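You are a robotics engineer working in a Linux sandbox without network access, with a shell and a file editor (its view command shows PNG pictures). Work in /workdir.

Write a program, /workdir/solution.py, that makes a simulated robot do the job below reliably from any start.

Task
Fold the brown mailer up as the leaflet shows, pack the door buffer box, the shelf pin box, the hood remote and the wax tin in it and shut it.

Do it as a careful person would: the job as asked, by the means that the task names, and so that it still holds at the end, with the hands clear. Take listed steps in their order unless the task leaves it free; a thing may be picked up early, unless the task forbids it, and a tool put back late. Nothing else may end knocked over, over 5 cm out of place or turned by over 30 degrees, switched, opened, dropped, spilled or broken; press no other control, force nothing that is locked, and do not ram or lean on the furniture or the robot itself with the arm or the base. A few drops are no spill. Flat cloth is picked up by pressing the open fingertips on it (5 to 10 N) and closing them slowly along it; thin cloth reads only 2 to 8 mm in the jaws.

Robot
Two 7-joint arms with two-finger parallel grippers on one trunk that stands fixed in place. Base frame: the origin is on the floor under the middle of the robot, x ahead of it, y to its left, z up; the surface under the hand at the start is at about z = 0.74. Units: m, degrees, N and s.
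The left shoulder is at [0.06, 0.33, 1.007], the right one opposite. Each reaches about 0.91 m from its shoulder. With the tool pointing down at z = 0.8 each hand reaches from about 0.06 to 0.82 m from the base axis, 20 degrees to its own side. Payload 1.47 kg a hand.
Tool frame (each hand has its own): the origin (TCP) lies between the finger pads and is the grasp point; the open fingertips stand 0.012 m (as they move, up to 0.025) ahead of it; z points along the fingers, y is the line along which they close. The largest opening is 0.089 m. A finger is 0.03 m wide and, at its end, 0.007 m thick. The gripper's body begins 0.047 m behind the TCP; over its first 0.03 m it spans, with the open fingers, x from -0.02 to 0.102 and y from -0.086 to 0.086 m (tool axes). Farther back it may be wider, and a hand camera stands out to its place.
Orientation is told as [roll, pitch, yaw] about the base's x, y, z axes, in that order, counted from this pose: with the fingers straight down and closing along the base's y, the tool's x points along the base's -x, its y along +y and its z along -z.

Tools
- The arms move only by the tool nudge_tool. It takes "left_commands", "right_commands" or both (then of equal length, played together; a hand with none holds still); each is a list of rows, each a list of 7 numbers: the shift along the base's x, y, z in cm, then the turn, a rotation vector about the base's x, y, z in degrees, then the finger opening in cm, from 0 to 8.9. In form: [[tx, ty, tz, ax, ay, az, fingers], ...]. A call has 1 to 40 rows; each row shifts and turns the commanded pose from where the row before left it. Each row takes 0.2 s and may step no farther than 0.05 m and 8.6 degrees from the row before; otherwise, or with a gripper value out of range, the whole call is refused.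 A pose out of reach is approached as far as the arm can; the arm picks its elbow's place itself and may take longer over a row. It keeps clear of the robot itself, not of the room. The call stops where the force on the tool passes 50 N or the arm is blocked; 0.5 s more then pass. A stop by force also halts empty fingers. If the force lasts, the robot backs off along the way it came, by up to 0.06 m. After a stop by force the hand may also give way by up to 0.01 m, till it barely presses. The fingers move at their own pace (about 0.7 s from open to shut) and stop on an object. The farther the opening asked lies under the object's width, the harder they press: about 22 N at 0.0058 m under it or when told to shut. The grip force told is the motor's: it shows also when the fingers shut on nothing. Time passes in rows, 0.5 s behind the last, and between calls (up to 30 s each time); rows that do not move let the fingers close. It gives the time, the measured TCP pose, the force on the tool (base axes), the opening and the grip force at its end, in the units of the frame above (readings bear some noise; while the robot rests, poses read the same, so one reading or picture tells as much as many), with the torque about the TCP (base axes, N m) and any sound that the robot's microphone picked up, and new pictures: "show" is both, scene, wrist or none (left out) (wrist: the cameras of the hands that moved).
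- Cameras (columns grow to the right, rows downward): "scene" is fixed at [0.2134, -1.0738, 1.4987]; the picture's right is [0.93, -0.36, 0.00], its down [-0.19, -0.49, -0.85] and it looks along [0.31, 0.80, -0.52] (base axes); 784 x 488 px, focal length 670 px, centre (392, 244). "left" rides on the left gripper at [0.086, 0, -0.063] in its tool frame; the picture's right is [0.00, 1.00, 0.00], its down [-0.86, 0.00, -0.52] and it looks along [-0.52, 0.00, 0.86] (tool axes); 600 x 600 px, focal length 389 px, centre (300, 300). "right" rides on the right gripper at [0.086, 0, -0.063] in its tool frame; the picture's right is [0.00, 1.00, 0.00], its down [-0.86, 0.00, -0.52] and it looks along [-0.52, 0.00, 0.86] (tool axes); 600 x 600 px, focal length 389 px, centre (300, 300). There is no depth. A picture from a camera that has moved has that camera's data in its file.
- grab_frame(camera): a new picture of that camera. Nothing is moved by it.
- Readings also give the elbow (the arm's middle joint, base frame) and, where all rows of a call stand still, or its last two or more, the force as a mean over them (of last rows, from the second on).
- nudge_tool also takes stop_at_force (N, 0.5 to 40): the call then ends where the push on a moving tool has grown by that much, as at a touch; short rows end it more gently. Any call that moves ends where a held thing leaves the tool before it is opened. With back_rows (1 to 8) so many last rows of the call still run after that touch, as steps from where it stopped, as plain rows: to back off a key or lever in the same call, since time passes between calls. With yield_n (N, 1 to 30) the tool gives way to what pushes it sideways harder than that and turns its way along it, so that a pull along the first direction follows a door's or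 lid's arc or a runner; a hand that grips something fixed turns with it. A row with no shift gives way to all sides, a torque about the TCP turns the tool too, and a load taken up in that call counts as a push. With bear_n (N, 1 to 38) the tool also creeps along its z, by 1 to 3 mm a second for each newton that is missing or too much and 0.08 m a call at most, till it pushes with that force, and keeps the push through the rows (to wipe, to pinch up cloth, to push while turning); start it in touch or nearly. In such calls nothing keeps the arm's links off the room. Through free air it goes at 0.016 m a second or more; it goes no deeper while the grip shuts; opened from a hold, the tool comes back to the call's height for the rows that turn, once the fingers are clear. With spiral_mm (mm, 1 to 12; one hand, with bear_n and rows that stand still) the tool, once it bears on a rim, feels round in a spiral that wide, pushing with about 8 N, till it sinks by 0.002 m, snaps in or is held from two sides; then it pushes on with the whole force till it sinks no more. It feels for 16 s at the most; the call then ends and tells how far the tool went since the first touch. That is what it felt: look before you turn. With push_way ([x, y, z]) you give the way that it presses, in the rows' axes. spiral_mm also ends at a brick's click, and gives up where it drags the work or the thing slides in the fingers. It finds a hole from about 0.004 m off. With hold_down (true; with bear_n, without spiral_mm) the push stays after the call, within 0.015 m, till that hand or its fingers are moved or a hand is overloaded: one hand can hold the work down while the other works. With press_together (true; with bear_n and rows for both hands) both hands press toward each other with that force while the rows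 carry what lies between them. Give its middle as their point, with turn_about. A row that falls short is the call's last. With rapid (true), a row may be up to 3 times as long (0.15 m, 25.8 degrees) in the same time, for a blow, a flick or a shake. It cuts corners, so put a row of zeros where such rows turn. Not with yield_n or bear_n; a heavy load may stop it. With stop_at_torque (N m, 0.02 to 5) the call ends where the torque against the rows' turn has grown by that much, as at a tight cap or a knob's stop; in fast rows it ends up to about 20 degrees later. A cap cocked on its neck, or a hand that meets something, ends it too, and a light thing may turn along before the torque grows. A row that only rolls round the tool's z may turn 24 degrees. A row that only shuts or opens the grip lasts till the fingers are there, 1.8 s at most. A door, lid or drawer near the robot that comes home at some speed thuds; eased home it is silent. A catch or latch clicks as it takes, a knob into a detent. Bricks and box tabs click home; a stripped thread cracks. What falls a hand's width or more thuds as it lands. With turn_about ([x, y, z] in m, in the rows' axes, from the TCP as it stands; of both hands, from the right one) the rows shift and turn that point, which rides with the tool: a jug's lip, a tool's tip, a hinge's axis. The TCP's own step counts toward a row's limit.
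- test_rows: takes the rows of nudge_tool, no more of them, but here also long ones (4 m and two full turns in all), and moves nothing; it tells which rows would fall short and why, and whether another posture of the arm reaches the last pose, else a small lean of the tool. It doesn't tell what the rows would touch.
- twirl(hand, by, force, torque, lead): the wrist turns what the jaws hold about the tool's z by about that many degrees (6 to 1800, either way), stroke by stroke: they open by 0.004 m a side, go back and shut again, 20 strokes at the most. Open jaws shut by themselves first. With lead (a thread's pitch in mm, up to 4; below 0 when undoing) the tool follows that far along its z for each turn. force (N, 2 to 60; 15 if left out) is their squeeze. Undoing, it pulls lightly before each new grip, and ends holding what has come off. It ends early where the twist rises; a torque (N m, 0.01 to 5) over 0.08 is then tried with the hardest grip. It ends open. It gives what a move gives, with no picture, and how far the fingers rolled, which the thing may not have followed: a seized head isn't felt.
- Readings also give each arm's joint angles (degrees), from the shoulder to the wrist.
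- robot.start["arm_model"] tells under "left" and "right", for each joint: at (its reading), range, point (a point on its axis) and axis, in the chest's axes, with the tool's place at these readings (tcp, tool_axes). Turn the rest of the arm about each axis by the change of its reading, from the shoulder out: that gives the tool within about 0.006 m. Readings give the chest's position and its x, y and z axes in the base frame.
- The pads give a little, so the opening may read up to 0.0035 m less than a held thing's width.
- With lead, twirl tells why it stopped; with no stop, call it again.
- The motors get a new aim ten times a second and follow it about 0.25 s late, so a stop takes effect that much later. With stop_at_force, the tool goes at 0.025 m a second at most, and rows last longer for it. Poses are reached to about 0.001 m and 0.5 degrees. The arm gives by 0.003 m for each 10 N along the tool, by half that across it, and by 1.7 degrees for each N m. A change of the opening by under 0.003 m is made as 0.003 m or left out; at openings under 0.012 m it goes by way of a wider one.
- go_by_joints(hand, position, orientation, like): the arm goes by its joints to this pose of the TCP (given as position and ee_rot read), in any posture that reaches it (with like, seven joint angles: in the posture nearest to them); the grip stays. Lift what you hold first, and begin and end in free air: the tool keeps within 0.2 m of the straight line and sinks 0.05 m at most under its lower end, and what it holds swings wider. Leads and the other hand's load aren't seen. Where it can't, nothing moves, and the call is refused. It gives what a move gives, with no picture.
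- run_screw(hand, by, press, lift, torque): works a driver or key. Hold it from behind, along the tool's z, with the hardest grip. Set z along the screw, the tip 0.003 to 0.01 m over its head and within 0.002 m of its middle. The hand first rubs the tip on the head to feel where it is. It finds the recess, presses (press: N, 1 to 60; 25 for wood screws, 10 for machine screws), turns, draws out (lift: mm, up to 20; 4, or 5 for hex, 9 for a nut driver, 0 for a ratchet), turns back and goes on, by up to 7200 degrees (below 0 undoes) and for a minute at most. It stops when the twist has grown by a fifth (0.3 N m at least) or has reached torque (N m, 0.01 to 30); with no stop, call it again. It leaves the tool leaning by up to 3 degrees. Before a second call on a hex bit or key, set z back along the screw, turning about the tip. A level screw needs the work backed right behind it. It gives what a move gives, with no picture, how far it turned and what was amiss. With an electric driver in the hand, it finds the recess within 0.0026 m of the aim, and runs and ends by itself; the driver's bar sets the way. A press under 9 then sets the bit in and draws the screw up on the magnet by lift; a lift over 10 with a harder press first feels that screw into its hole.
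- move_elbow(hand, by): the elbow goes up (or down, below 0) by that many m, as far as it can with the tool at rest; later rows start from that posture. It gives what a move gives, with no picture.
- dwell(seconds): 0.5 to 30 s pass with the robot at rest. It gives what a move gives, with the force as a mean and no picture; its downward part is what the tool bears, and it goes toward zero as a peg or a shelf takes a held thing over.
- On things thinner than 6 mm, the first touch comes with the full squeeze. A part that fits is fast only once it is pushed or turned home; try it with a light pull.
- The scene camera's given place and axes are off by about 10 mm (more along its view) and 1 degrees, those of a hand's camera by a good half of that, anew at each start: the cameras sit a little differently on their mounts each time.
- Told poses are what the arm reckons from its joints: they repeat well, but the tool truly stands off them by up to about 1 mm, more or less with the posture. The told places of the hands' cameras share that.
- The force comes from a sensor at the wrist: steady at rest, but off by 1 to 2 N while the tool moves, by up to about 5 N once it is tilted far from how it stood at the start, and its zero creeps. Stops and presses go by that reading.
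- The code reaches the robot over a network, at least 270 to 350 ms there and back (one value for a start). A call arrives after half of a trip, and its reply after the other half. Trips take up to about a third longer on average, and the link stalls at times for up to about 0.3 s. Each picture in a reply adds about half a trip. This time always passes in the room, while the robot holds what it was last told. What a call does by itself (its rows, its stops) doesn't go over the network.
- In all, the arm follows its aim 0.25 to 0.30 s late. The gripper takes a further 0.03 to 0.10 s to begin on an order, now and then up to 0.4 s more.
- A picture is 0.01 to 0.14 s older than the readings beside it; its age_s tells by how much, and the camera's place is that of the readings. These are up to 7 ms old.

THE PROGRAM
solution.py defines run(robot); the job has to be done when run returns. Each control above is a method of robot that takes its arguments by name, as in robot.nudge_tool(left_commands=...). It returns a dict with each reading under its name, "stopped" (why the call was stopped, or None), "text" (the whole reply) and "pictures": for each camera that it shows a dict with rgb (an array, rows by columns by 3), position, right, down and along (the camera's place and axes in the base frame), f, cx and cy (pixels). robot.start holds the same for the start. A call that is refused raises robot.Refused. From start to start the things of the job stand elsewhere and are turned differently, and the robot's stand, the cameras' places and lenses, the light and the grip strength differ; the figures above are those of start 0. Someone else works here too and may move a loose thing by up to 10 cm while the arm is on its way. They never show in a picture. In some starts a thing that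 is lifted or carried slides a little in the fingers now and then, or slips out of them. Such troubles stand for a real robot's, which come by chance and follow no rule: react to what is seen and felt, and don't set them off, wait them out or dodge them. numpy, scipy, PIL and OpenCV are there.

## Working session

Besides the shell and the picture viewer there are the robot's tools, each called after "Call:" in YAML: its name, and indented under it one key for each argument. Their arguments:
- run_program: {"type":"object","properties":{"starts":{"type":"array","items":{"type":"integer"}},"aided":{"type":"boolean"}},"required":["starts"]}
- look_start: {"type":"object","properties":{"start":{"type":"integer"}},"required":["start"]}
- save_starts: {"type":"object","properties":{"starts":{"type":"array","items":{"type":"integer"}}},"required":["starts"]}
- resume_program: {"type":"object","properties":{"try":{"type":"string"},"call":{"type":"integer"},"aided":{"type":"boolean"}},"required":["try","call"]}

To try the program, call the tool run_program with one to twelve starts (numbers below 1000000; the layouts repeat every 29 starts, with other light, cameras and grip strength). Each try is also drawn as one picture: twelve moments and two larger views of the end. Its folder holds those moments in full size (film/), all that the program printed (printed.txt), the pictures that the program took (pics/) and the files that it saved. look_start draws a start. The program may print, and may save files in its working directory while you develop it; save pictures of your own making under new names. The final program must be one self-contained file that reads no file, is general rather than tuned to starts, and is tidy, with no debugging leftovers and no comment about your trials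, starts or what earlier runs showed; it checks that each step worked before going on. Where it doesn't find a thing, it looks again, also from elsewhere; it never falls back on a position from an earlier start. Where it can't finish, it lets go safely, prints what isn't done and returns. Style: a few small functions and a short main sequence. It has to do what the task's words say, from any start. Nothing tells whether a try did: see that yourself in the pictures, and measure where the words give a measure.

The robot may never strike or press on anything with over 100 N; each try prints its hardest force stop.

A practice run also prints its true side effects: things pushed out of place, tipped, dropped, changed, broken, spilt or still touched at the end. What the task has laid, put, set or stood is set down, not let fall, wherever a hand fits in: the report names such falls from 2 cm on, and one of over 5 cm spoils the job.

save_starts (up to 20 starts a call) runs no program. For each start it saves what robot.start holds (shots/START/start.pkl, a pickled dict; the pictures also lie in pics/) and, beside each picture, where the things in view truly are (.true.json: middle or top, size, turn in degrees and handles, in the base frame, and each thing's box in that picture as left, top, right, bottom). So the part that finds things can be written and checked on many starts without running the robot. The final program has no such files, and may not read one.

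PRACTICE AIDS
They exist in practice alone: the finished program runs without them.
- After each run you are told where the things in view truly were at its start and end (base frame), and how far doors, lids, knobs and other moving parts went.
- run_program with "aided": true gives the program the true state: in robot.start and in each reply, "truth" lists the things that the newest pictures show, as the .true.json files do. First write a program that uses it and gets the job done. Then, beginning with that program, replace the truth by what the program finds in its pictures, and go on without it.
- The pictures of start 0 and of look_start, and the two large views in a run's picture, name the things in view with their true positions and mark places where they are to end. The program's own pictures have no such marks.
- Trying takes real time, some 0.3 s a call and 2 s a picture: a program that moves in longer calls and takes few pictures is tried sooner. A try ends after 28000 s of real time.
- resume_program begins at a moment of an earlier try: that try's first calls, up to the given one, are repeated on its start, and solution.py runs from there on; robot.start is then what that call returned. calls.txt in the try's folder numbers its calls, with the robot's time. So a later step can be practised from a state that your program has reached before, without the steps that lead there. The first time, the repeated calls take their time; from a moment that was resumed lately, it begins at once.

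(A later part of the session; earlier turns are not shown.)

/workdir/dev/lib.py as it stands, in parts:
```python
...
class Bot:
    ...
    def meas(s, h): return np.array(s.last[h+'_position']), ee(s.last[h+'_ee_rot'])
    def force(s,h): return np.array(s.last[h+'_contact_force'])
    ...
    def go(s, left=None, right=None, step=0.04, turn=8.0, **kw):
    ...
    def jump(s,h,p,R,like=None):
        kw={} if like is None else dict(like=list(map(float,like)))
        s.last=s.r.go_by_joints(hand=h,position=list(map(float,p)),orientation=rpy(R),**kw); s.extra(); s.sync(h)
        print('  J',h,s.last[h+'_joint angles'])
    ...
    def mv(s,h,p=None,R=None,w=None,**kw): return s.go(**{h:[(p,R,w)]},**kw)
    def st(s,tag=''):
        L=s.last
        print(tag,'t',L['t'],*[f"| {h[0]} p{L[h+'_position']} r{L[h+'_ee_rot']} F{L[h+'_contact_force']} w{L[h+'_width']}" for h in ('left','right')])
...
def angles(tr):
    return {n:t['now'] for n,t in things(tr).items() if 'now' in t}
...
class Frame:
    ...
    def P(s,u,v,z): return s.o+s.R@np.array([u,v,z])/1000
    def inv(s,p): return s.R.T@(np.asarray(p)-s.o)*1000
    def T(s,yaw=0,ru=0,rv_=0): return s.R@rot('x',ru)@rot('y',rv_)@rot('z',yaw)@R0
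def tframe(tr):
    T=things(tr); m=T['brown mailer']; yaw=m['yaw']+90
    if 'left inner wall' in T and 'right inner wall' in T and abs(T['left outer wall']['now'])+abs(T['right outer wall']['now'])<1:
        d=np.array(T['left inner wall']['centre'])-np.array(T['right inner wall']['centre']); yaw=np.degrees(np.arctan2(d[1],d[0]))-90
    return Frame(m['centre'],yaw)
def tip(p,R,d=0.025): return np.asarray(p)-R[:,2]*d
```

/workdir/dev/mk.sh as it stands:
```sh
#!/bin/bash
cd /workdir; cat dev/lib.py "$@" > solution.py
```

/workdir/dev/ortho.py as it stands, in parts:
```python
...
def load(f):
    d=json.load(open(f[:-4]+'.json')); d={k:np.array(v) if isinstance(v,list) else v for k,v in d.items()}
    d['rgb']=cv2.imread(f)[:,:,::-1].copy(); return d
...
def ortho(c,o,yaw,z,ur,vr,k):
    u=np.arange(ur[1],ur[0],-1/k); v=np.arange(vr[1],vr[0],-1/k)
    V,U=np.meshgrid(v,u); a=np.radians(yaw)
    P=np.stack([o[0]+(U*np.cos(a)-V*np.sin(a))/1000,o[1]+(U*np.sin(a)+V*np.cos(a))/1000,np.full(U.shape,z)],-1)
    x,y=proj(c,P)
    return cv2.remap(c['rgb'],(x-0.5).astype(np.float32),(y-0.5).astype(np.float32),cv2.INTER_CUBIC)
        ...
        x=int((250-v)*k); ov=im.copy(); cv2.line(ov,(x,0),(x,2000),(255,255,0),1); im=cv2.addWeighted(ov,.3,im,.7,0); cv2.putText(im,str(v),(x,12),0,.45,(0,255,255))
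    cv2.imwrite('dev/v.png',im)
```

Call:
resume_program:
  try: "runs/011_start9"
  call: 6
  aided: true

```text
start 9: the program ran to its end; ended at 64 s after 28 calls; force stops 0; side effects: wb box is still touched; picture: runs/012_start9/film.png
truly, at the start (base frame, m): brown mailer middle [0.575, 0.005, 0.741], turned -93.0 degrees; door buffer box middle [0.558, -0.285, 0.748], turned -85.0 degrees; brown mailer inside top [0.579, 0.005, 0.743], turned -93.0 degrees; shelf pin box middle [0.52, 0.307, 0.749], turned -121.0 degrees; hood remote middle [0.719, -0.296, 0.748], turned -163.0 degrees; wax tin middle [0.716, 0.243, 0.749], turned 23.0 degrees; brown mailer right front ear middle [0.479, -0.111, 0.741], turned to -0.0 degrees (shut 90.0, open 0.0); brown mailer right inner wall middle [0.564, -0.194, 0.741], turned to 0.0 degrees (shut 90.0, open 0.0); brown mailer right wall top middle [0.566, -0.16, 0.741], turned to 0.0 degrees (shut 90.0, open 0.0); brown mailer left front ear middle [0.493, 0.131, 0.741], turned to -0.0 degrees (shut 90.0, open 0.0); brown mailer right outer wall middle [0.568, -0.125, 0.741], turned to -0.0 degrees (shut 90.0, open 0.0); brown mailer left inner wall middle [0.587, 0.204, 0.741], turned to 0.0 degrees (shut 90.0, open 0.0); brown mailer left wall top middle [0.585, 0.169, 0.741], turned to 0.0 degrees (shut 90.0, open 0.0); brown mailer left outer wall middle [0.583, 0.135, 0.741], turned to -0.0 degrees (shut 90.0, open 0.0); brown mailer right back ear middle [0.657, -0.121, 0.741], turned to 0.0 degrees (shut 90.0, open 0.0); brown mailer front wall middle [0.485, 0.01, 0.741], turned to 0.0 degrees (shut 90.0, open 0.0)
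truly, at the end (base frame, m): brown mailer middle [0.599, 0.007, 0.741], turned -87.0 degrees; door buffer box middle [0.558, -0.285, 0.748], turned -85.0 degrees; brown mailer inside top [0.603, 0.008, 0.743], turned -87.0 degrees; shelf pin box middle [0.52, 0.307, 0.749], turned -121.0 degrees; hood remote middle [0.719, -0.296, 0.748], turned -163.0 degrees; wax tin middle [0.716, 0.243, 0.749], turned 23.0 degrees; brown mailer front wall middle [0.509, 0.003, 0.741], turned to 0.0 degrees (shut 90.0, open 0.0); brown mailer right front ear middle [0.516, -0.118, 0.742], turned to 0.0 degrees (shut 90.0, open 0.0); brown mailer left outer wall middle [0.592, 0.137, 0.742], turned to 0.1 degrees (shut 90.0, open 0.0); brown mailer back wall middle [0.689, 0.012, 0.742], turned to 0.0 degrees (shut 90.0, open 0.0); brown mailer left front ear middle [0.504, 0.124, 0.742], turned to 0.1 degrees (shut 90.0, open 0.0); brown mailer left wall top middle [0.591, 0.172, 0.742], turned to -0.0 degrees (shut 90.0, open 0.0); brown mailer left back ear middle [0.682, 0.133, 0.742], turned to 0.1 degrees (shut 90.0, open 0.0); brown mailer right outer wall middle [0.605, -0.122, 0.742], turned to 0.1 degrees (shut 90.0, open 0.0); brown mailer left inner wall middle [0.589, 0.206, 0.742], turned to -0.0 degrees (shut 90.0, open 0.0); brown mailer right wall top middle [0.607, -0.157, 0.742], turned to 0.0 degrees (shut 90.0, open 0.0)
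truly, parts that move: brown mailer right front ear turns from 90 (shut) to 0 (open) degrees: -0 at the start, -0 to -0 on the way, 0 at the end; brown mailer right inner wall turns from 90 (shut) to 0 (open) degrees: 0 at the start, 0 to 0 on the way, 0 at the end; brown mailer right wall top turns from 90 (shut) to 0 (open) degrees: 0 at the start, 0 to 0 on the way, 0 at the end; brown mailer left front ear turns from 90 (shut) to 0 (open) degrees: -0 at the start, -0 to 0.1 on the way, 0.1 at the end; brown mailer right outer wall turns from 90 (shut) to 0 (open) degrees: -0 at the start, -0 to 0.1 on the way, 0.1 at the end; brown mailer left inner wall turns from 90 (shut) to 0 (open) degrees: 0 at the start, 0 to 0 on the way, -0 at the end; brown mailer left wall top turns from 90 (shut) to 0 (open) degrees: 0 at the start, 0 to 0 on the way, -0 at the end; brown mailer left outer wall turns from 90 (shut) to 0 (open) degrees: -0 at the start, -0 to 0.1 on the way, 0.1 at the end
  > stopped in row 8 (right hand): the force on the tool changed
table [-127.9  -49.8    0.7] [ 0.  -0.2  0.2] 0.0596 [-2.3 35.8 23.6] [-8.9  4.8 24.4]
-118 [-119.5  -50.5   -0. ] [-6.4 -1.2  4.7] 0.0612 [-0.1 36.  23.6] [-5.7  4.3 24.2]
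-115 [-117.7  -50.7   -0.1] [-8.3 -1.2  5.2] 0.062 [ 0.8 36.2 23.9] [-2.8  3.6 22.8]
-112 [-114.9  -51.1   -0.3] [-8.8 -2.   4.1] 0.062 [ 2.  36.7 23.9] [-0.9  3.7 23.4]
-109 [-112.6  -51.1   -0.8] [-11.2  -1.5   5.3] 0.0625 [ 3.  36.9 23.8] [-0.6  4.4 24.6]
-106 [-109.8  -51.5   -0.7] [-11.2  -2.2   5.2] 0.0625 [ 3.9 37.2 23.8] [ 1.6  4.  23.6]
-103 [-107.4  -51.4   -1. ] [-12.3  -2.9   6. ] 0.0627 [ 4.8 37.7 23.5] [ 2.7  3.4 24.3]
-100 [-104.   -51.    -0.8] [-11.1  -2.1   5. ] 0.0627 [ 5.7 38.4 23.7] [ 3.7  3.7 24.2]
-97 [-101.4  -51.5   -0.9] [-11.9  -3.1   5.6] 0.0625 [ 6.3 38.8 23.8] [ 4.1  4.5 25.2]
  > stopped in row 4 (right hand): the held thing left the tool; the commanded pose is now the measured one
  > stopped in row 7 (right hand): the force on the tool changed
table [-127.2  -50.5    0.8] [-0.1  0.1 -0.1] 0.0 [ 6.3 38.7 23.8] [ 3.7  4.5 25.6]
-118 [-118.4  -49.7    0.9] [-2.  -0.3  3.6] 0.0 [ 6.2 38.7 23.8] [ 4.1  4.4 25. ]
-115 [-115.5  -49.5    0.9] [-2.1 -0.4  3.6] 0.0 [ 6.2 38.7 23.8] [ 3.7  4.5 25.4]
-112 [-112.8  -49.7    0.6] [-1.9  0.4  3.9] 0.0 [ 6.2 38.7 23.8] [ 3.8  4.5 25.5]
-109 [-109.8  -49.9    0.7] [-3.   0.3  4. ] 0.0 [ 6.2 38.7 23.8] [ 3.8  4.5 25.5]
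-106 [-108.8  -50.     0.7] [-7.2 -0.7  5.6] 0.0 [ 6.2 38.7 23.8] [ 4.   4.3 25.2]
-103 [-107.8  -49.8    0.5] [-11.4  -0.9   7.4] 0.0 [ 6.2 38.7 23.8] [ 4.3  4.5 25.1]
-100 [-107.1  -50.     0.5] [-15.5  -3.4   9.3] 0.0 [ 6.2 38.7 23.8] [ 4.6  4.4 24.8]
-97 [-104.7  -50.2    0.5] [-17.1  -3.5   9.8] 0.0 [ 6.6 39.1 23.8] [ 5.2  4.8 24.5]
6 [-102.7  -50.8    2.5] [-10.9  -2.4  -0.2] 0.0 [ 6.7 39.4 23.8] [ 5.1  5.2 24.9]
12 [-102.2  -50.7    8.4] [-11.1  -2.5  -0.8] 0.0 [ 6.7 39.4 23.8] [ 5.   5.1 24.9]
7.2
18 [-93.9 -50.4  17.8] [0.1 0.1 0. ] 0.0 [ 7.  39.4 23.9] [ 4.8  5.3 25.3]
```

```bash
cd /workdir; cat $(ls -d runs/* | tail -1)/printed.txt | head -12 | cut -c1-200
```

```text
  > stopped in row 8 (right hand): the force on the tool changed
table [-127.9  -49.8    0.7] [ 0.  -0.2  0.2] 0.0596 [-2.3 35.8 23.6] [-8.9  4.8 24.4]
-118 [-119.5  -50.5   -0. ] [-6.4 -1.2  4.7] 0.0612 [-0.1 36.  23.6] [-5.7  4.3 24.2]
-115 [-117.7  -50.7   -0.1] [-8.3 -1.2  5.2] 0.062 [ 0.8 36.2 23.9] [-2.8  3.6 22.8]
-112 [-114.9  -51.1   -0.3] [-8.8 -2.   4.1] 0.062 [ 2.  36.7 23.9] [-0.9  3.7 23.4]
-109 [-112.6  -51.1   -0.8] [-11.2  -1.5   5.3] 0.0625 [ 3.  36.9 23.8] [-0.6  4.4 24.6]
-106 [-109.8  -51.5   -0.7] [-11.2  -2.2   5.2] 0.0625 [ 3.9 37.2 23.8] [ 1.6  4.  23.6]
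-103 [-107.4  -51.4   -1. ] [-12.3  -2.9   6. ] 0.0627 [ 4.8 37.7 23.5] [ 2.7  3.4 24.3]
-100 [-104.   -51.    -0.8] [-11.1  -2.1   5. ] 0.0627 [ 5.7 38.4 23.7] [ 3.7  3.7 24.2]
-97 [-101.4  -51.5   -0.9] [-11.9  -3.1   5.6] 0.0625 [ 6.3 38.8 23.8] [ 4.1  4.5 25.2]
  > stopped in row 4 (right hand): the held thing left the tool; the commanded pose is now the measured one
  > stopped in row 7 (right hand): the force on the tool changed
```

```bash
cd /workdir
cat > dev/e2.py <<'E'
def run(robot):
    b=Bot(robot); F=tframe(robot.start['truth']); print(F.o,F.yaw)
    RL=F.T(180,-40,10); RR=F.T(90)
    b.go(left=[(None,None,0.0)],right=[([0.42,-0.30,1.0],None,0.06)])
    b.jump('left',tip(F.P(20,0,100),RL),RL); b.jump('right',F.P(-135,-60,120),RR)
    b.go(left=[(tip(F.P(20,-28,15),RL),RL,None)],right=[(F.P(-135,-60,55),RR,None)])
    b.mv('left',tip(F.P(20,-28,-5),RL),stop_at_force=4,step=0.002)
    b.go(left=[(None,None,None)]*8,bear_n=28,hold_down=True,push_way=[0,0,-1]); b.st('hold')
    def trial(R,w,off,v=-30,N=13):
        def loc(t=''): print(t,F.inv(b.meas('right')[0]+R@np.array(off)).round(1),(F.R.T@b.force('right')).round(1),b.last['right_width'],F.inv(b.meas('left')[0]).round(1),(F.R.T@b.force('left')).round(1))
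        def at(u,z): return F.P(u,v,z)-R@np.array(off)
        b.mv('right',at(-127,20),R,w); b.go(right=[(None,None,None)]*3)
        b.mv('right',at(-127,6))
        b.mv('right',at(-127,-6),stop_at_force=3,step=0.001); loc('table')
        z0=F.inv(b.meas('right')[0]+R@np.array(off))[2]-1.5
        for u in np.arange(-115,-90,4):
            b.mv('right',at(u,z0),step=0.001)
            f=F.R.T@b.force('right')
            if f[0]+0.6*f[2]<-N+3: break
        loc(u)
        for a in (6,10,14,18,25,35,45,60):
            r=np.radians(a); L=62
            b.mv('right',at(u+L*(1-np.cos(r)),z0+L*np.sin(r)*0.97),step=0.003); loc(a)
            if np.linalg.norm(b.force('right'))<0.6: return False
            if a>6: print(angles(robot.grab_frame(camera='right')['truth']).get('front wall'))
        return True
    R=F.T(90,0,0); sy=-np.sign((F.R.T@R)[0,1])
    if trial(F.T(90,0,-4),0.06,[0,sy*0.03,0.021]): return
E
dev/mk.sh dev/e2.py
```

```text
(no output)
```

Call:
run_program:
  starts: [9]
  aided: true

```text
start 9: the program ran to its end; ended at 49 s after 29 calls; force stops 0; side effects: wb box is still touched; wb box front is still touched; picture: runs/013_start9/film.png
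truly, at the start (base frame, m): brown mailer middle [0.575, 0.005, 0.741], turned -93.0 degrees; door buffer box middle [0.558, -0.285, 0.748], turned -85.0 degrees; brown mailer inside top [0.579, 0.005, 0.743], turned -93.0 degrees; shelf pin box middle [0.52, 0.307, 0.749], turned -121.0 degrees; hood remote middle [0.719, -0.296, 0.748], turned -163.0 degrees; wax tin middle [0.716, 0.243, 0.749], turned 23.0 degrees; brown mailer right front ear middle [0.479, -0.111, 0.741], turned to -0.0 degrees (shut 90.0, open 0.0); brown mailer right inner wall middle [0.564, -0.194, 0.741], turned to 0.0 degrees (shut 90.0, open 0.0); brown mailer right wall top middle [0.566, -0.16, 0.741], turned to 0.0 degrees (shut 90.0, open 0.0); brown mailer left front ear middle [0.493, 0.131, 0.741], turned to -0.0 degrees (shut 90.0, open 0.0); brown mailer right outer wall middle [0.568, -0.125, 0.741], turned to -0.0 degrees (shut 90.0, open 0.0); brown mailer left inner wall middle [0.587, 0.204, 0.741], turned to 0.0 degrees (shut 90.0, open 0.0); brown mailer left wall top middle [0.585, 0.169, 0.741], turned to 0.0 degrees (shut 90.0, open 0.0); brown mailer left outer wall middle [0.583, 0.135, 0.741], turned to -0.0 degrees (shut 90.0, open 0.0); brown mailer right back ear middle [0.657, -0.121, 0.741], turned to 0.0 degrees (shut 90.0, open 0.0); brown mailer front wall middle [0.485, 0.01, 0.741], turned to 0.0 degrees (shut 90.0, open 0.0)
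truly, at the end (base frame, m): brown mailer middle [0.587, 0.003, 0.741], turned -93.0 degrees; door buffer box middle [0.558, -0.285, 0.748], turned -85.0 degrees; brown mailer inside top [0.591, 0.003, 0.743], turned -93.0 degrees; shelf pin box middle [0.52, 0.307, 0.749], turned -121.0 degrees; hood remote middle [0.719, -0.296, 0.748], turned -163.0 degrees; wax tin middle [0.716, 0.243, 0.749], turned 23.0 degrees; brown mailer front wall middle [0.513, 0.007, 0.769], turned to 60.7 degrees (shut 90.0, open 0.0); brown mailer back wall middle [0.678, -0.002, 0.742], turned to 0.0 degrees (shut 90.0, open 0.0); brown mailer right front ear middle [0.507, -0.114, 0.768], turned to 0.0 degrees (shut 90.0, open 0.0); brown mailer right outer wall middle [0.58, -0.127, 0.742], turned to 0.1 degrees (shut 90.0, open 0.0); brown mailer right back ear middle [0.67, -0.123, 0.742], turned to 0.1 degrees (shut 90.0, open 0.0); brown mailer left outer wall middle [0.594, 0.133, 0.742], turned to 0.1 degrees (shut 90.0, open 0.0); brown mailer left back ear middle [0.683, 0.119, 0.742], turned to 0.1 degrees (shut 90.0, open 0.0); brown mailer right wall top middle [0.578, -0.162, 0.742], turned to -0.0 degrees (shut 90.0, open 0.0); brown mailer left front ear middle [0.52, 0.128, 0.768], turned to 0.0 degrees (shut 90.0, open 0.0); brown mailer lid middle [0.767, -0.007, 0.742], turned to -0.0 degrees (shut 90.0, open 0.0)
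truly, parts that move: brown mailer right front ear turns from 90 (shut) to 0 (open) degrees: -0 at the start, -0 to -0 on the way, 0 at the end; brown mailer right inner wall turns from 90 (shut) to 0 (open) degrees: 0 at the start, 0 to 0 on the way, 0 at the end; brown mailer right wall top turns from 90 (shut) to 0 (open) degrees: 0 at the start, 0 to 0 on the way, -0 at the end; brown mailer left front ear turns from 90 (shut) to 0 (open) degrees: -0 at the start, -0 to -0 on the way, 0 at the end; brown mailer right outer wall turns from 90 (shut) to 0 (open) degrees: -0 at the start, -0 to 0.1 on the way, 0.1 at the end; brown mailer left inner wall turns from 90 (shut) to 0 (open) degrees: 0 at the start, 0 to 0 on the way, 0 at the end; brown mailer left wall top turns from 90 (shut) to 0 (open) degrees: 0 at the start, 0 to 0 on the way, -0 at the end; brown mailer left outer wall turns from 90 (shut) to 0 (open) degrees: -0 at the start, -0 to 0.1 on the way, 0.1 at the end
[0.575 0.005 0.74 ] -3.3073841699164177
  J left [21.5, 38.0, -6.0, 87.9, 50.2, 66.6, -16.4]
  J right [111.4, 44.9, -84.5, 121.8, 51.1, 64.4, 94.4]
  > stopped in row 7 (left hand): the force on the tool changed 
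hold t 17.1 | l p[0.602, -0.0094, 0.7638] r[41.1, -6.6, 169.8] F[-9.1, 7.5, 28.9] w0.0 | r p[0.4361, -0.0469, 0.795] r[-0.1, 0.1, 86.7] F[0.1, -0.1, 0.1] w0.0601
  > stopped in row 8 (right hand): the force on the tool changed
table [-129.2  -29.5    0.1] [-2.5 -0.7  0.5] 0.0605 [ 27.9 -12.9  23.8] [-9.   6.7 28.7]
-103 [-109.6  -29.8   -1. ] [-15.5  -1.3   8.5] 0.0636 [ 32.8 -12.1  23.4] [ 0.8  3.  26.8]
6 [-107.4  -30.3    2. ] [-10.6  -0.7  -0.7] 0.062 [ 34.3 -11.8  23.5] [ 3.1  3.1 27.2]
10 [-107.   -30.4    5.3] [-11.2  -0.7  -0.8] 0.062 [ 34.3 -11.8  23.5] [ 3.3  3.  27.1]
5.4
14 [-106.6  -30.6    9.7] [-10.8  -1.   -1.3] 0.062 [ 34.3 -11.9  23.5] [ 3.3  3.  27.2]
9.2
18 [-105.9  -30.3   13.3] [-10.4  -0.7  -1.6] 0.062 [ 34.3 -11.9  23.5] [ 3.3  2.9 27.1]
12.5
25 [-103.3  -30.3   20.4] [-11.8  -0.9  -0.6] 0.0625 [ 34.4 -11.9  23.5] [ 3.4  2.9 27.1]
19.7
35 [-97.9 -30.3  31.3] [-12.3  -0.2   2.2] 0.0627 [ 34.4 -11.9  23.5] [ 3.6  2.7 27. ]
30.5
45 [-90.2 -30.2  41.5] [-11.9  -1.6   5.1] 0.0627 [ 34.4 -11.9  23.5] [ 3.9  2.6 26.9]
42.3
60 [-75.1 -30.2  54.2] [-9.6 -1.6  9.1] 0.0625 [ 34.4 -11.9  23.5] [ 4.   2.6 26.8]
60.6
```

```bash
cd /workdir
cat > dev/e3.py <<'E'
def run(robot):
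    b=Bot(robot); F=Frame([0.587,0.003],-3.3)
    def fw(t): print(t,b.r.grab_frame(camera='right')['t'],angles(robot.grab_frame(camera='right')['truth']).get('front wall'),(F.R.T@b.force('right')).round(1))
    p=b.cmd['right'][0].copy()
    b.mv('right',p+F.R@[-0.04,0,0.0],step=0.005); fw('rel')
    robot.dwell(seconds=10); fw('10s')
    robot.dwell(seconds=30); fw('40s')
    R=F.T(90,0,0)
    b.mv('right',F.P(-140,-60,80),R,0.0); b.mv('right',tip(F.P(-130,-60,35),R))
    for u in (-75,-62,-50,-40):
        b.mv('right',tip(F.P(u,-60,35),R),step=0.005); fw(u)
        b.mv('right',tip(F.P(u-35,-60,35),R),step=0.005); fw('rel')
    robot.dwell(seconds=30); fw('30s')
    robot.dwell(seconds=30); fw('60s')
E
dev/mk.sh dev/e3.py
```

```text
(no output)
```

Call:
resume_program:
  try: "runs/013_start9"
  call: 29
  aided: true

```text
start 9: the program crashed; ended at 52 s after 2 calls; force stops 0; side effects: wb box is still touched; picture: runs/014_start9/film.png
truly, at the start (base frame, m): brown mailer middle [0.575, 0.005, 0.741], turned -93.0 degrees; door buffer box middle [0.558, -0.285, 0.748], turned -85.0 degrees; brown mailer inside top [0.579, 0.005, 0.743], turned -93.0 degrees; shelf pin box middle [0.52, 0.307, 0.749], turned -121.0 degrees; hood remote middle [0.719, -0.296, 0.748], turned -163.0 degrees; wax tin middle [0.716, 0.243, 0.749], turned 23.0 degrees; brown mailer right front ear middle [0.479, -0.111, 0.741], turned to -0.0 degrees (shut 90.0, open 0.0); brown mailer right inner wall middle [0.564, -0.194, 0.741], turned to 0.0 degrees (shut 90.0, open 0.0); brown mailer right wall top middle [0.566, -0.16, 0.741], turned to 0.0 degrees (shut 90.0, open 0.0); brown mailer left front ear middle [0.493, 0.131, 0.741], turned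 to -0.0 degrees (shut 90.0, open 0.0); brown mailer right outer wall middle [0.568, -0.125, 0.741], turned to -0.0 degrees (shut 90.0, open 0.0); brown mailer left inner wall middle [0.587, 0.204, 0.741], turned to 0.0 degrees (shut 90.0, open 0.0); brown mailer left wall top middle [0.585, 0.169, 0.741], turned to 0.0 degrees (shut 90.0, open 0.0); brown mailer left outer wall middle [0.583, 0.135, 0.741], turned to -0.0 degrees (shut 90.0, open 0.0); brown mailer right back ear middle [0.657, -0.121, 0.741], turned to 0.0 degrees (shut 90.0, open 0.0); brown mailer front wall middle [0.485, 0.01, 0.741], turned to 0.0 degrees (shut 90.0, open 0.0)
truly, at the end (base frame, m): brown mailer middle [0.587, 0.003, 0.741], turned -93.0 degrees; door buffer box middle [0.558, -0.285, 0.748], turned -85.0 degrees; brown mailer inside top [0.591, 0.003, 0.743], turned -93.0 degrees; shelf pin box middle [0.52, 0.307, 0.749], turned -121.0 degrees; hood remote middle [0.719, -0.296, 0.748], turned -163.0 degrees; wax tin middle [0.716, 0.243, 0.749], turned 23.0 degrees; brown mailer front wall middle [0.501, 0.008, 0.756], turned to 28.1 degrees (shut 90.0, open 0.0); brown mailer back wall middle [0.678, -0.002, 0.742], turned to 0.0 degrees (shut 90.0, open 0.0); brown mailer right front ear middle [0.495, -0.113, 0.756], turned to 0.0 degrees (shut 90.0, open 0.0); brown mailer right outer wall middle [0.58, -0.127, 0.742], turned to 0.1 degrees (shut 90.0, open 0.0); brown mailer right back ear middle [0.67, -0.123, 0.742], turned to 0.1 degrees (shut 90.0, open 0.0); brown mailer left outer wall middle [0.594, 0.133, 0.742], turned to 0.1 degrees (shut 90.0, open 0.0); brown mailer left back ear middle [0.683, 0.119, 0.742], turned to 0.1 degrees (shut 90.0, open 0.0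); brown mailer right wall top middle [0.578, -0.162, 0.742], turned to -0.0 degrees (shut 90.0, open 0.0); brown mailer lid middle [0.767, -0.007, 0.742], turned to -0.0 degrees (shut 90.0, open 0.0); brown mailer left front ear middle [0.508, 0.129, 0.756], turned to 0.0 degrees (shut 90.0, open 0.0)
truly, parts that move: brown mailer right front ear turns from 90 (shut) to 0 (open) degrees: -0 at the start, -0 to -0 on the way, 0 at the end; brown mailer right inner wall turns from 90 (shut) to 0 (open) degrees: 0 at the start, 0 to 0 on the way, 0 at the end; brown mailer right wall top turns from 90 (shut) to 0 (open) degrees: 0 at the start, 0 to 0 on the way, -0 at the end; brown mailer left front ear turns from 90 (shut) to 0 (open) degrees: -0 at the start, -0 to -0 on the way, 0 at the end; brown mailer right outer wall turns from 90 (shut) to 0 (open) degrees: -0 at the start, -0 to 0.1 on the way, 0.1 at the end; brown mailer left inner wall turns from 90 (shut) to 0 (open) degrees: 0 at the start, 0 to 0 on the way, 0 at the end; brown mailer left wall top turns from 90 (shut) to 0 (open) degrees: 0 at the start, 0 to 0 on the way, -0 at the end; brown mailer left outer wall turns from 90 (shut) to 0 (open) degrees: -0 at the start, -0 to 0.1 on the way, 0.1 at the end
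Traceback (most recent call last):
  File "solution.py", line 95, in run
    b.mv('right',p+F.R@[-0.04,0,0.0],step=0.005); fw('rel')
                                                  ~~^^^^^^^
  File "solution.py", line 93, in fw
    def fw(t): print(t,b.r.grab_frame(camera='right')['t'],angles(robot.grab_frame(camera='right')['truth']).get('front wall'),(F.R.T@b.force('right')).round(1))
                       ~~~~~~~~~~~~~~~~~~~~~~~~~~~~~~^^^^^
KeyError: 't'
```

```bash
cd /workdir; sed -i "s/b.r.grab_frame(camera='right')\['t'\],/b.last['t'],/; s/for u in (-75,-62,-50,-40)/for u in (-70,-57,-45,-33)/; s/tip(F.P(u-35,-60,35),R)/tip(F.P(-110,-60,35),R)/" dev/e3.py; dev/mk.sh dev/e3.py
```

```text
(no output)
```

Call:
resume_program:
  try: "runs/013_start9"
  call: 29
  aided: true

```text
start 9: the program ran to its end; ended at 191 s after 28 calls; force stops 0; side effects: wb box is still touched; picture: runs/015_start9/film.png
truly, at the start (base frame, m): brown mailer middle [0.575, 0.005, 0.741], turned -93.0 degrees; door buffer box middle [0.558, -0.285, 0.748], turned -85.0 degrees; brown mailer inside top [0.579, 0.005, 0.743], turned -93.0 degrees; shelf pin box middle [0.52, 0.307, 0.749], turned -121.0 degrees; hood remote middle [0.719, -0.296, 0.748], turned -163.0 degrees; wax tin middle [0.716, 0.243, 0.749], turned 23.0 degrees; brown mailer right front ear middle [0.479, -0.111, 0.741], turned to -0.0 degrees (shut 90.0, open 0.0); brown mailer right inner wall middle [0.564, -0.194, 0.741], turned to 0.0 degrees (shut 90.0, open 0.0); brown mailer right wall top middle [0.566, -0.16, 0.741], turned to 0.0 degrees (shut 90.0, open 0.0); brown mailer left front ear middle [0.493, 0.131, 0.741], turned to -0.0 degrees (shut 90.0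, open 0.0); brown mailer right outer wall middle [0.568, -0.125, 0.741], turned to -0.0 degrees (shut 90.0, open 0.0); brown mailer left inner wall middle [0.587, 0.204, 0.741], turned to 0.0 degrees (shut 90.0, open 0.0); brown mailer left wall top middle [0.585, 0.169, 0.741], turned to 0.0 degrees (shut 90.0, open 0.0); brown mailer left outer wall middle [0.583, 0.135, 0.741], turned to -0.0 degrees (shut 90.0, open 0.0); brown mailer right back ear middle [0.657, -0.121, 0.741], turned to 0.0 degrees (shut 90.0, open 0.0); brown mailer front wall middle [0.485, 0.01, 0.741], turned to 0.0 degrees (shut 90.0, open 0.0)
truly, at the end (base frame, m): brown mailer middle [0.587, 0.003, 0.741], turned -93.0 degrees; door buffer box middle [0.558, -0.285, 0.748], turned -85.0 degrees; brown mailer inside top [0.591, 0.002, 0.743], turned -93.0 degrees; shelf pin box middle [0.52, 0.307, 0.749], turned -121.0 degrees; hood remote middle [0.719, -0.296, 0.748], turned -163.0 degrees; brown mailer back wall middle [0.677, -0.002, 0.742], turned to 0.0 degrees (shut 90.0, open 0.0); brown mailer front wall middle [0.5, 0.007, 0.756], turned to 27.8 degrees (shut 90.0, open 0.0); brown mailer right front ear middle [0.495, -0.114, 0.756], turned to 0.0 degrees (shut 90.0, open 0.0); brown mailer right outer wall middle [0.58, -0.127, 0.742], turned to 0.0 degrees (shut 90.0, open 0.0); brown mailer right back ear middle [0.669, -0.123, 0.742], turned to 0.1 degrees (shut 90.0, open 0.0); brown mailer left outer wall middle [0.594, 0.132, 0.742], turned to 0.0 degrees (shut 90.0, open 0.0); brown mailer left back ear middle [0.683, 0.119, 0.742], turned to 0.1 degrees (shut 90.0, open 0.0); brown mailer right wall top middle [0.578, -0.162, 0.742], turned to -0.0 degrees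 (shut 90.0, open 0.0); brown mailer lid middle [0.766, -0.007, 0.742], turned to -0.0 degrees (shut 90.0, open 0.0); brown mailer left front ear middle [0.508, 0.128, 0.756], turned to 0.0 degrees (shut 90.0, open 0.0); brown mailer right inner wall middle [0.576, -0.196, 0.742], turned to -0.0 degrees (shut 90.0, open 0.0)
truly, parts that move: brown mailer right front ear turns from 90 (shut) to 0 (open) degrees: -0 at the start, -0 to -0 on the way, 0 at the end; brown mailer right inner wall turns from 90 (shut) to 0 (open) degrees: 0 at the start, 0 to 0 on the way, -0 at the end; brown mailer right wall top turns from 90 (shut) to 0 (open) degrees: 0 at the start, 0 to 0 on the way, -0 at the end; brown mailer left front ear turns from 90 (shut) to 0 (open) degrees: -0 at the start, -0 to -0 on the way, 0 at the end; brown mailer right outer wall turns from 90 (shut) to 0 (open) degrees: -0 at the start, -0 to 0.1 on the way, 0 at the end; brown mailer left inner wall turns from 90 (shut) to 0 (open) degrees: 0 at the start, 0 to 0 on the way, 0 at the end; brown mailer left wall top turns from 90 (shut) to 0 (open) degrees: 0 at the start, 0 to 0 on the way, -0 at the end; brown mailer left outer wall turns from 90 (shut) to 0 (open) degrees: -0 at the start, -0 to 0.1 on the way, 0 at the end
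rel 51.2 28.1 [-0.1  0.2 -0.1]
10s 51.2 28.1 [-0.1  0.2 -0.1]
40s 51.2 28.0 [-0.1  0.2 -0.1]
-70 100.3 27.9 [ 0.  -0.4  0. ]
rel 103.5 27.9 [ 0.  -0.3 -0.1]
-57 107.0 27.9 [ 0.  -0.3 -0.2]
rel 110.7 27.9 [ 0.  -0.1 -0.2]
-45 114.6 27.9 [-0.3 -0.2 -0.1]
rel 118.5 27.9 [-0.3 -0.3 -0.3]
-33 123.1 27.9 [-0.3 -0.2 -0.3]
rel 127.8 27.9 [-0.2 -0.2 -0.4]
30s 127.8 27.8 [-0.2 -0.2 -0.4]
60s 127.8 27.8 [-0.2 -0.2 -0.4]
```

```bash
cd /workdir; cat > dev/e3.py <<'E'
def run(robot):
    b=Bot(robot); F=Frame([0.587,0.003],-3.3)
    def fw(t): print(t,angles(robot.grab_frame(camera='right')['truth']).get('front wall'),(F.R.T@b.force('right')).round(1))
    p=b.cmd['right'][0].copy()
    b.mv('right',p+F.R@[-0.04,0,0.0],step=0.005)
    R=F.T(90,10,-10)
    def at(a):
        r=np.radians(a)
        if a<80: return tip(F.P(-59-62*np.cos(r)-7,-60,max(45*np.sin(r)-8,8)),R)
        return tip(F.P(-59-48*np.cos(r)-8,-60,48*np.sin(r)),R)
    b.mv('right',F.P(-150,-60,80),R,0.0); b.mv('right',at(10)-F.R@[0.01,0,0])
    for A in (45,75,90,105,120,135):
        b.go(right=[(at(a),R,None) for a in range(15,A+1,5)]); fw(A)
        b.go(right=[(at(a),R,None) for a in range(A,9,-5)]); fw('rel')
E
dev/mk.sh dev/e3.py
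```

```text
(no output)
```

Call:
resume_program:
  try: "runs/013_start9"
  call: 29
  aided: true

```text
start 9: the program ran to its end; ended at 114 s after 27 calls; force stops 0; side effects: wb box is still touched; picture: runs/016_start9/film.png
truly, at the start (base frame, m): brown mailer middle [0.575, 0.005, 0.741], turned -93.0 degrees; door buffer box middle [0.558, -0.285, 0.748], turned -85.0 degrees; brown mailer inside top [0.579, 0.005, 0.743], turned -93.0 degrees; shelf pin box middle [0.52, 0.307, 0.749], turned -121.0 degrees; hood remote middle [0.719, -0.296, 0.748], turned -163.0 degrees; wax tin middle [0.716, 0.243, 0.749], turned 23.0 degrees; brown mailer right front ear middle [0.479, -0.111, 0.741], turned to -0.0 degrees (shut 90.0, open 0.0); brown mailer right inner wall middle [0.564, -0.194, 0.741], turned to 0.0 degrees (shut 90.0, open 0.0); brown mailer right wall top middle [0.566, -0.16, 0.741], turned to 0.0 degrees (shut 90.0, open 0.0); brown mailer left front ear middle [0.493, 0.131, 0.741], turned to -0.0 degrees (shut 90.0, open 0.0); brown mailer right outer wall middle [0.568, -0.125, 0.741], turned to -0.0 degrees (shut 90.0, open 0.0); brown mailer left inner wall middle [0.587, 0.204, 0.741], turned to 0.0 degrees (shut 90.0, open 0.0); brown mailer left wall top middle [0.585, 0.169, 0.741], turned to 0.0 degrees (shut 90.0, open 0.0); brown mailer left outer wall middle [0.583, 0.135, 0.741], turned to -0.0 degrees (shut 90.0, open 0.0); brown mailer right back ear middle [0.657, -0.121, 0.741], turned to 0.0 degrees (shut 90.0, open 0.0); brown mailer front wall middle [0.485, 0.01, 0.741], turned to 0.0 degrees (shut 90.0, open 0.0)
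truly, at the end (base frame, m): brown mailer middle [0.587, 0.003, 0.741], turned -93.0 degrees; door buffer box middle [0.558, -0.285, 0.748], turned -85.0 degrees; brown mailer inside top [0.591, 0.003, 0.743], turned -93.0 degrees; shelf pin box middle [0.52, 0.307, 0.749], turned -121.0 degrees; hood remote middle [0.719, -0.296, 0.748], turned -163.0 degrees; brown mailer back wall middle [0.678, -0.002, 0.742], turned to 0.0 degrees (shut 90.0, open 0.0); brown mailer right front ear middle [0.514, -0.115, 0.771], turned to -1.2 degrees (shut 90.0, open 0.0); brown mailer front wall middle [0.52, 0.006, 0.772], turned to 75.1 degrees (shut 90.0, open 0.0); brown mailer right outer wall middle [0.58, -0.127, 0.742], turned to 0.0 degrees (shut 90.0, open 0.0); brown mailer right back ear middle [0.67, -0.123, 0.742], turned to 0.1 degrees (shut 90.0, open 0.0); brown mailer left outer wall middle [0.594, 0.133, 0.742], turned to 0.0 degrees (shut 90.0, open 0.0); brown mailer right wall top middle [0.578, -0.162, 0.742], turned to -0.0 degrees (shut 90.0, open 0.0); brown mailer lid middle [0.766, -0.007, 0.742], turned to -0.0 degrees (shut 90.0, open 0.0); brown mailer left front ear middle [0.527, 0.127, 0.771], turned to -1.2 degrees (shut 90.0, open 0.0); brown mailer left wall top middle [0.596, 0.167, 0.742], turned to -0.0 degrees (shut 90.0, open 0.0); brown mailer right lid wing middle [0.761, -0.117, 0.742], turned to 0.0 degrees (shut 90.0, open 0.0)
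truly, parts that move: brown mailer right front ear turns from 90 (shut) to 0 (open) degrees: -0 at the start, -4.4 to -0 on the way, -1.2 at the end; brown mailer right inner wall turns from 90 (shut) to 0 (open) degrees: 0 at the start, 0 to 0 on the way, -0 at the end; brown mailer right wall top turns from 90 (shut) to 0 (open) degrees: 0 at the start, 0 to 0 on the way, -0 at the end; brown mailer left front ear turns from 90 (shut) to 0 (open) degrees: -0 at the start, -4.4 to -0 on the way, -1.2 at the end; brown mailer right outer wall turns from 90 (shut) to 0 (open) degrees: -0 at the start, -0 to 0.1 on the way, 0 at the end; brown mailer left inner wall turns from 90 (shut) to 0 (open) degrees: 0 at the start, 0 to 0 on the way, -0 at the end; brown mailer left wall top turns from 90 (shut) to 0 (open) degrees: 0 at the start, 0 to 0 on the way, -0 at the end; brown mailer left outer wall turns from 90 (shut) to 0 (open) degrees: -0 at the start, -0 to 0.1 on the way, 0 at the end
45 50.8 [-4.2  1.1  1. ]
rel 29.0 [0.1 0.  0.2]
75 79.0 [-4. -0.  1.]
rel 39.6 [0.1 0.  0.2]
90 97.1 [-3.8 -0.3 -1.6]
rel 49.7 [ 0.  -0.4  0. ]
105 110.7 [-4.1 -0.2 -1.3]
rel 58.0 [0.  0.  0.1]
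120 123.9 [-4.3 -0.4  0.5]
rel 66.4 [ 0.  -0.2 -0.1]
135 137.0 [-6.9 -1.3  3.4]
rel 75.1 [-0.1 -0.  -0.3]
```

```bash
cd /workdir
cat > dev/o2.py <<'E'
import sys; sys.path.insert(0,'dev')
from ortho import *
tiles=[]
for s in range(29):
    k=0.26
    c=load(f'shots/{s}/pics/000_scene.png')
    im=ortho(c,[0,0],0,0.74,(280,1180),(-750,600),k)[:,:,::-1].copy()
    for x in (400,600,800,1000): cv2.line(im,(0,int((1180-x)*k)),(999,int((1180-x)*k)),(0,255,255),1)
    for y in (-400,0,400): cv2.line(im,(int((600-y)*k),0),(int((600-y)*k),999),(0,255,255),1)
    cv2.putText(im,str(s),(2,16),0,.6,(0,0,255),2)
    tiles.append(im)
tiles.append(tiles[0]*0)
cv2.imwrite('dev/v.png',np.vstack([np.hstack(tiles[i:i+5]) for i in range(0,30,5)]))
E
python3 dev/o2.py
```

```text
(no output)
```

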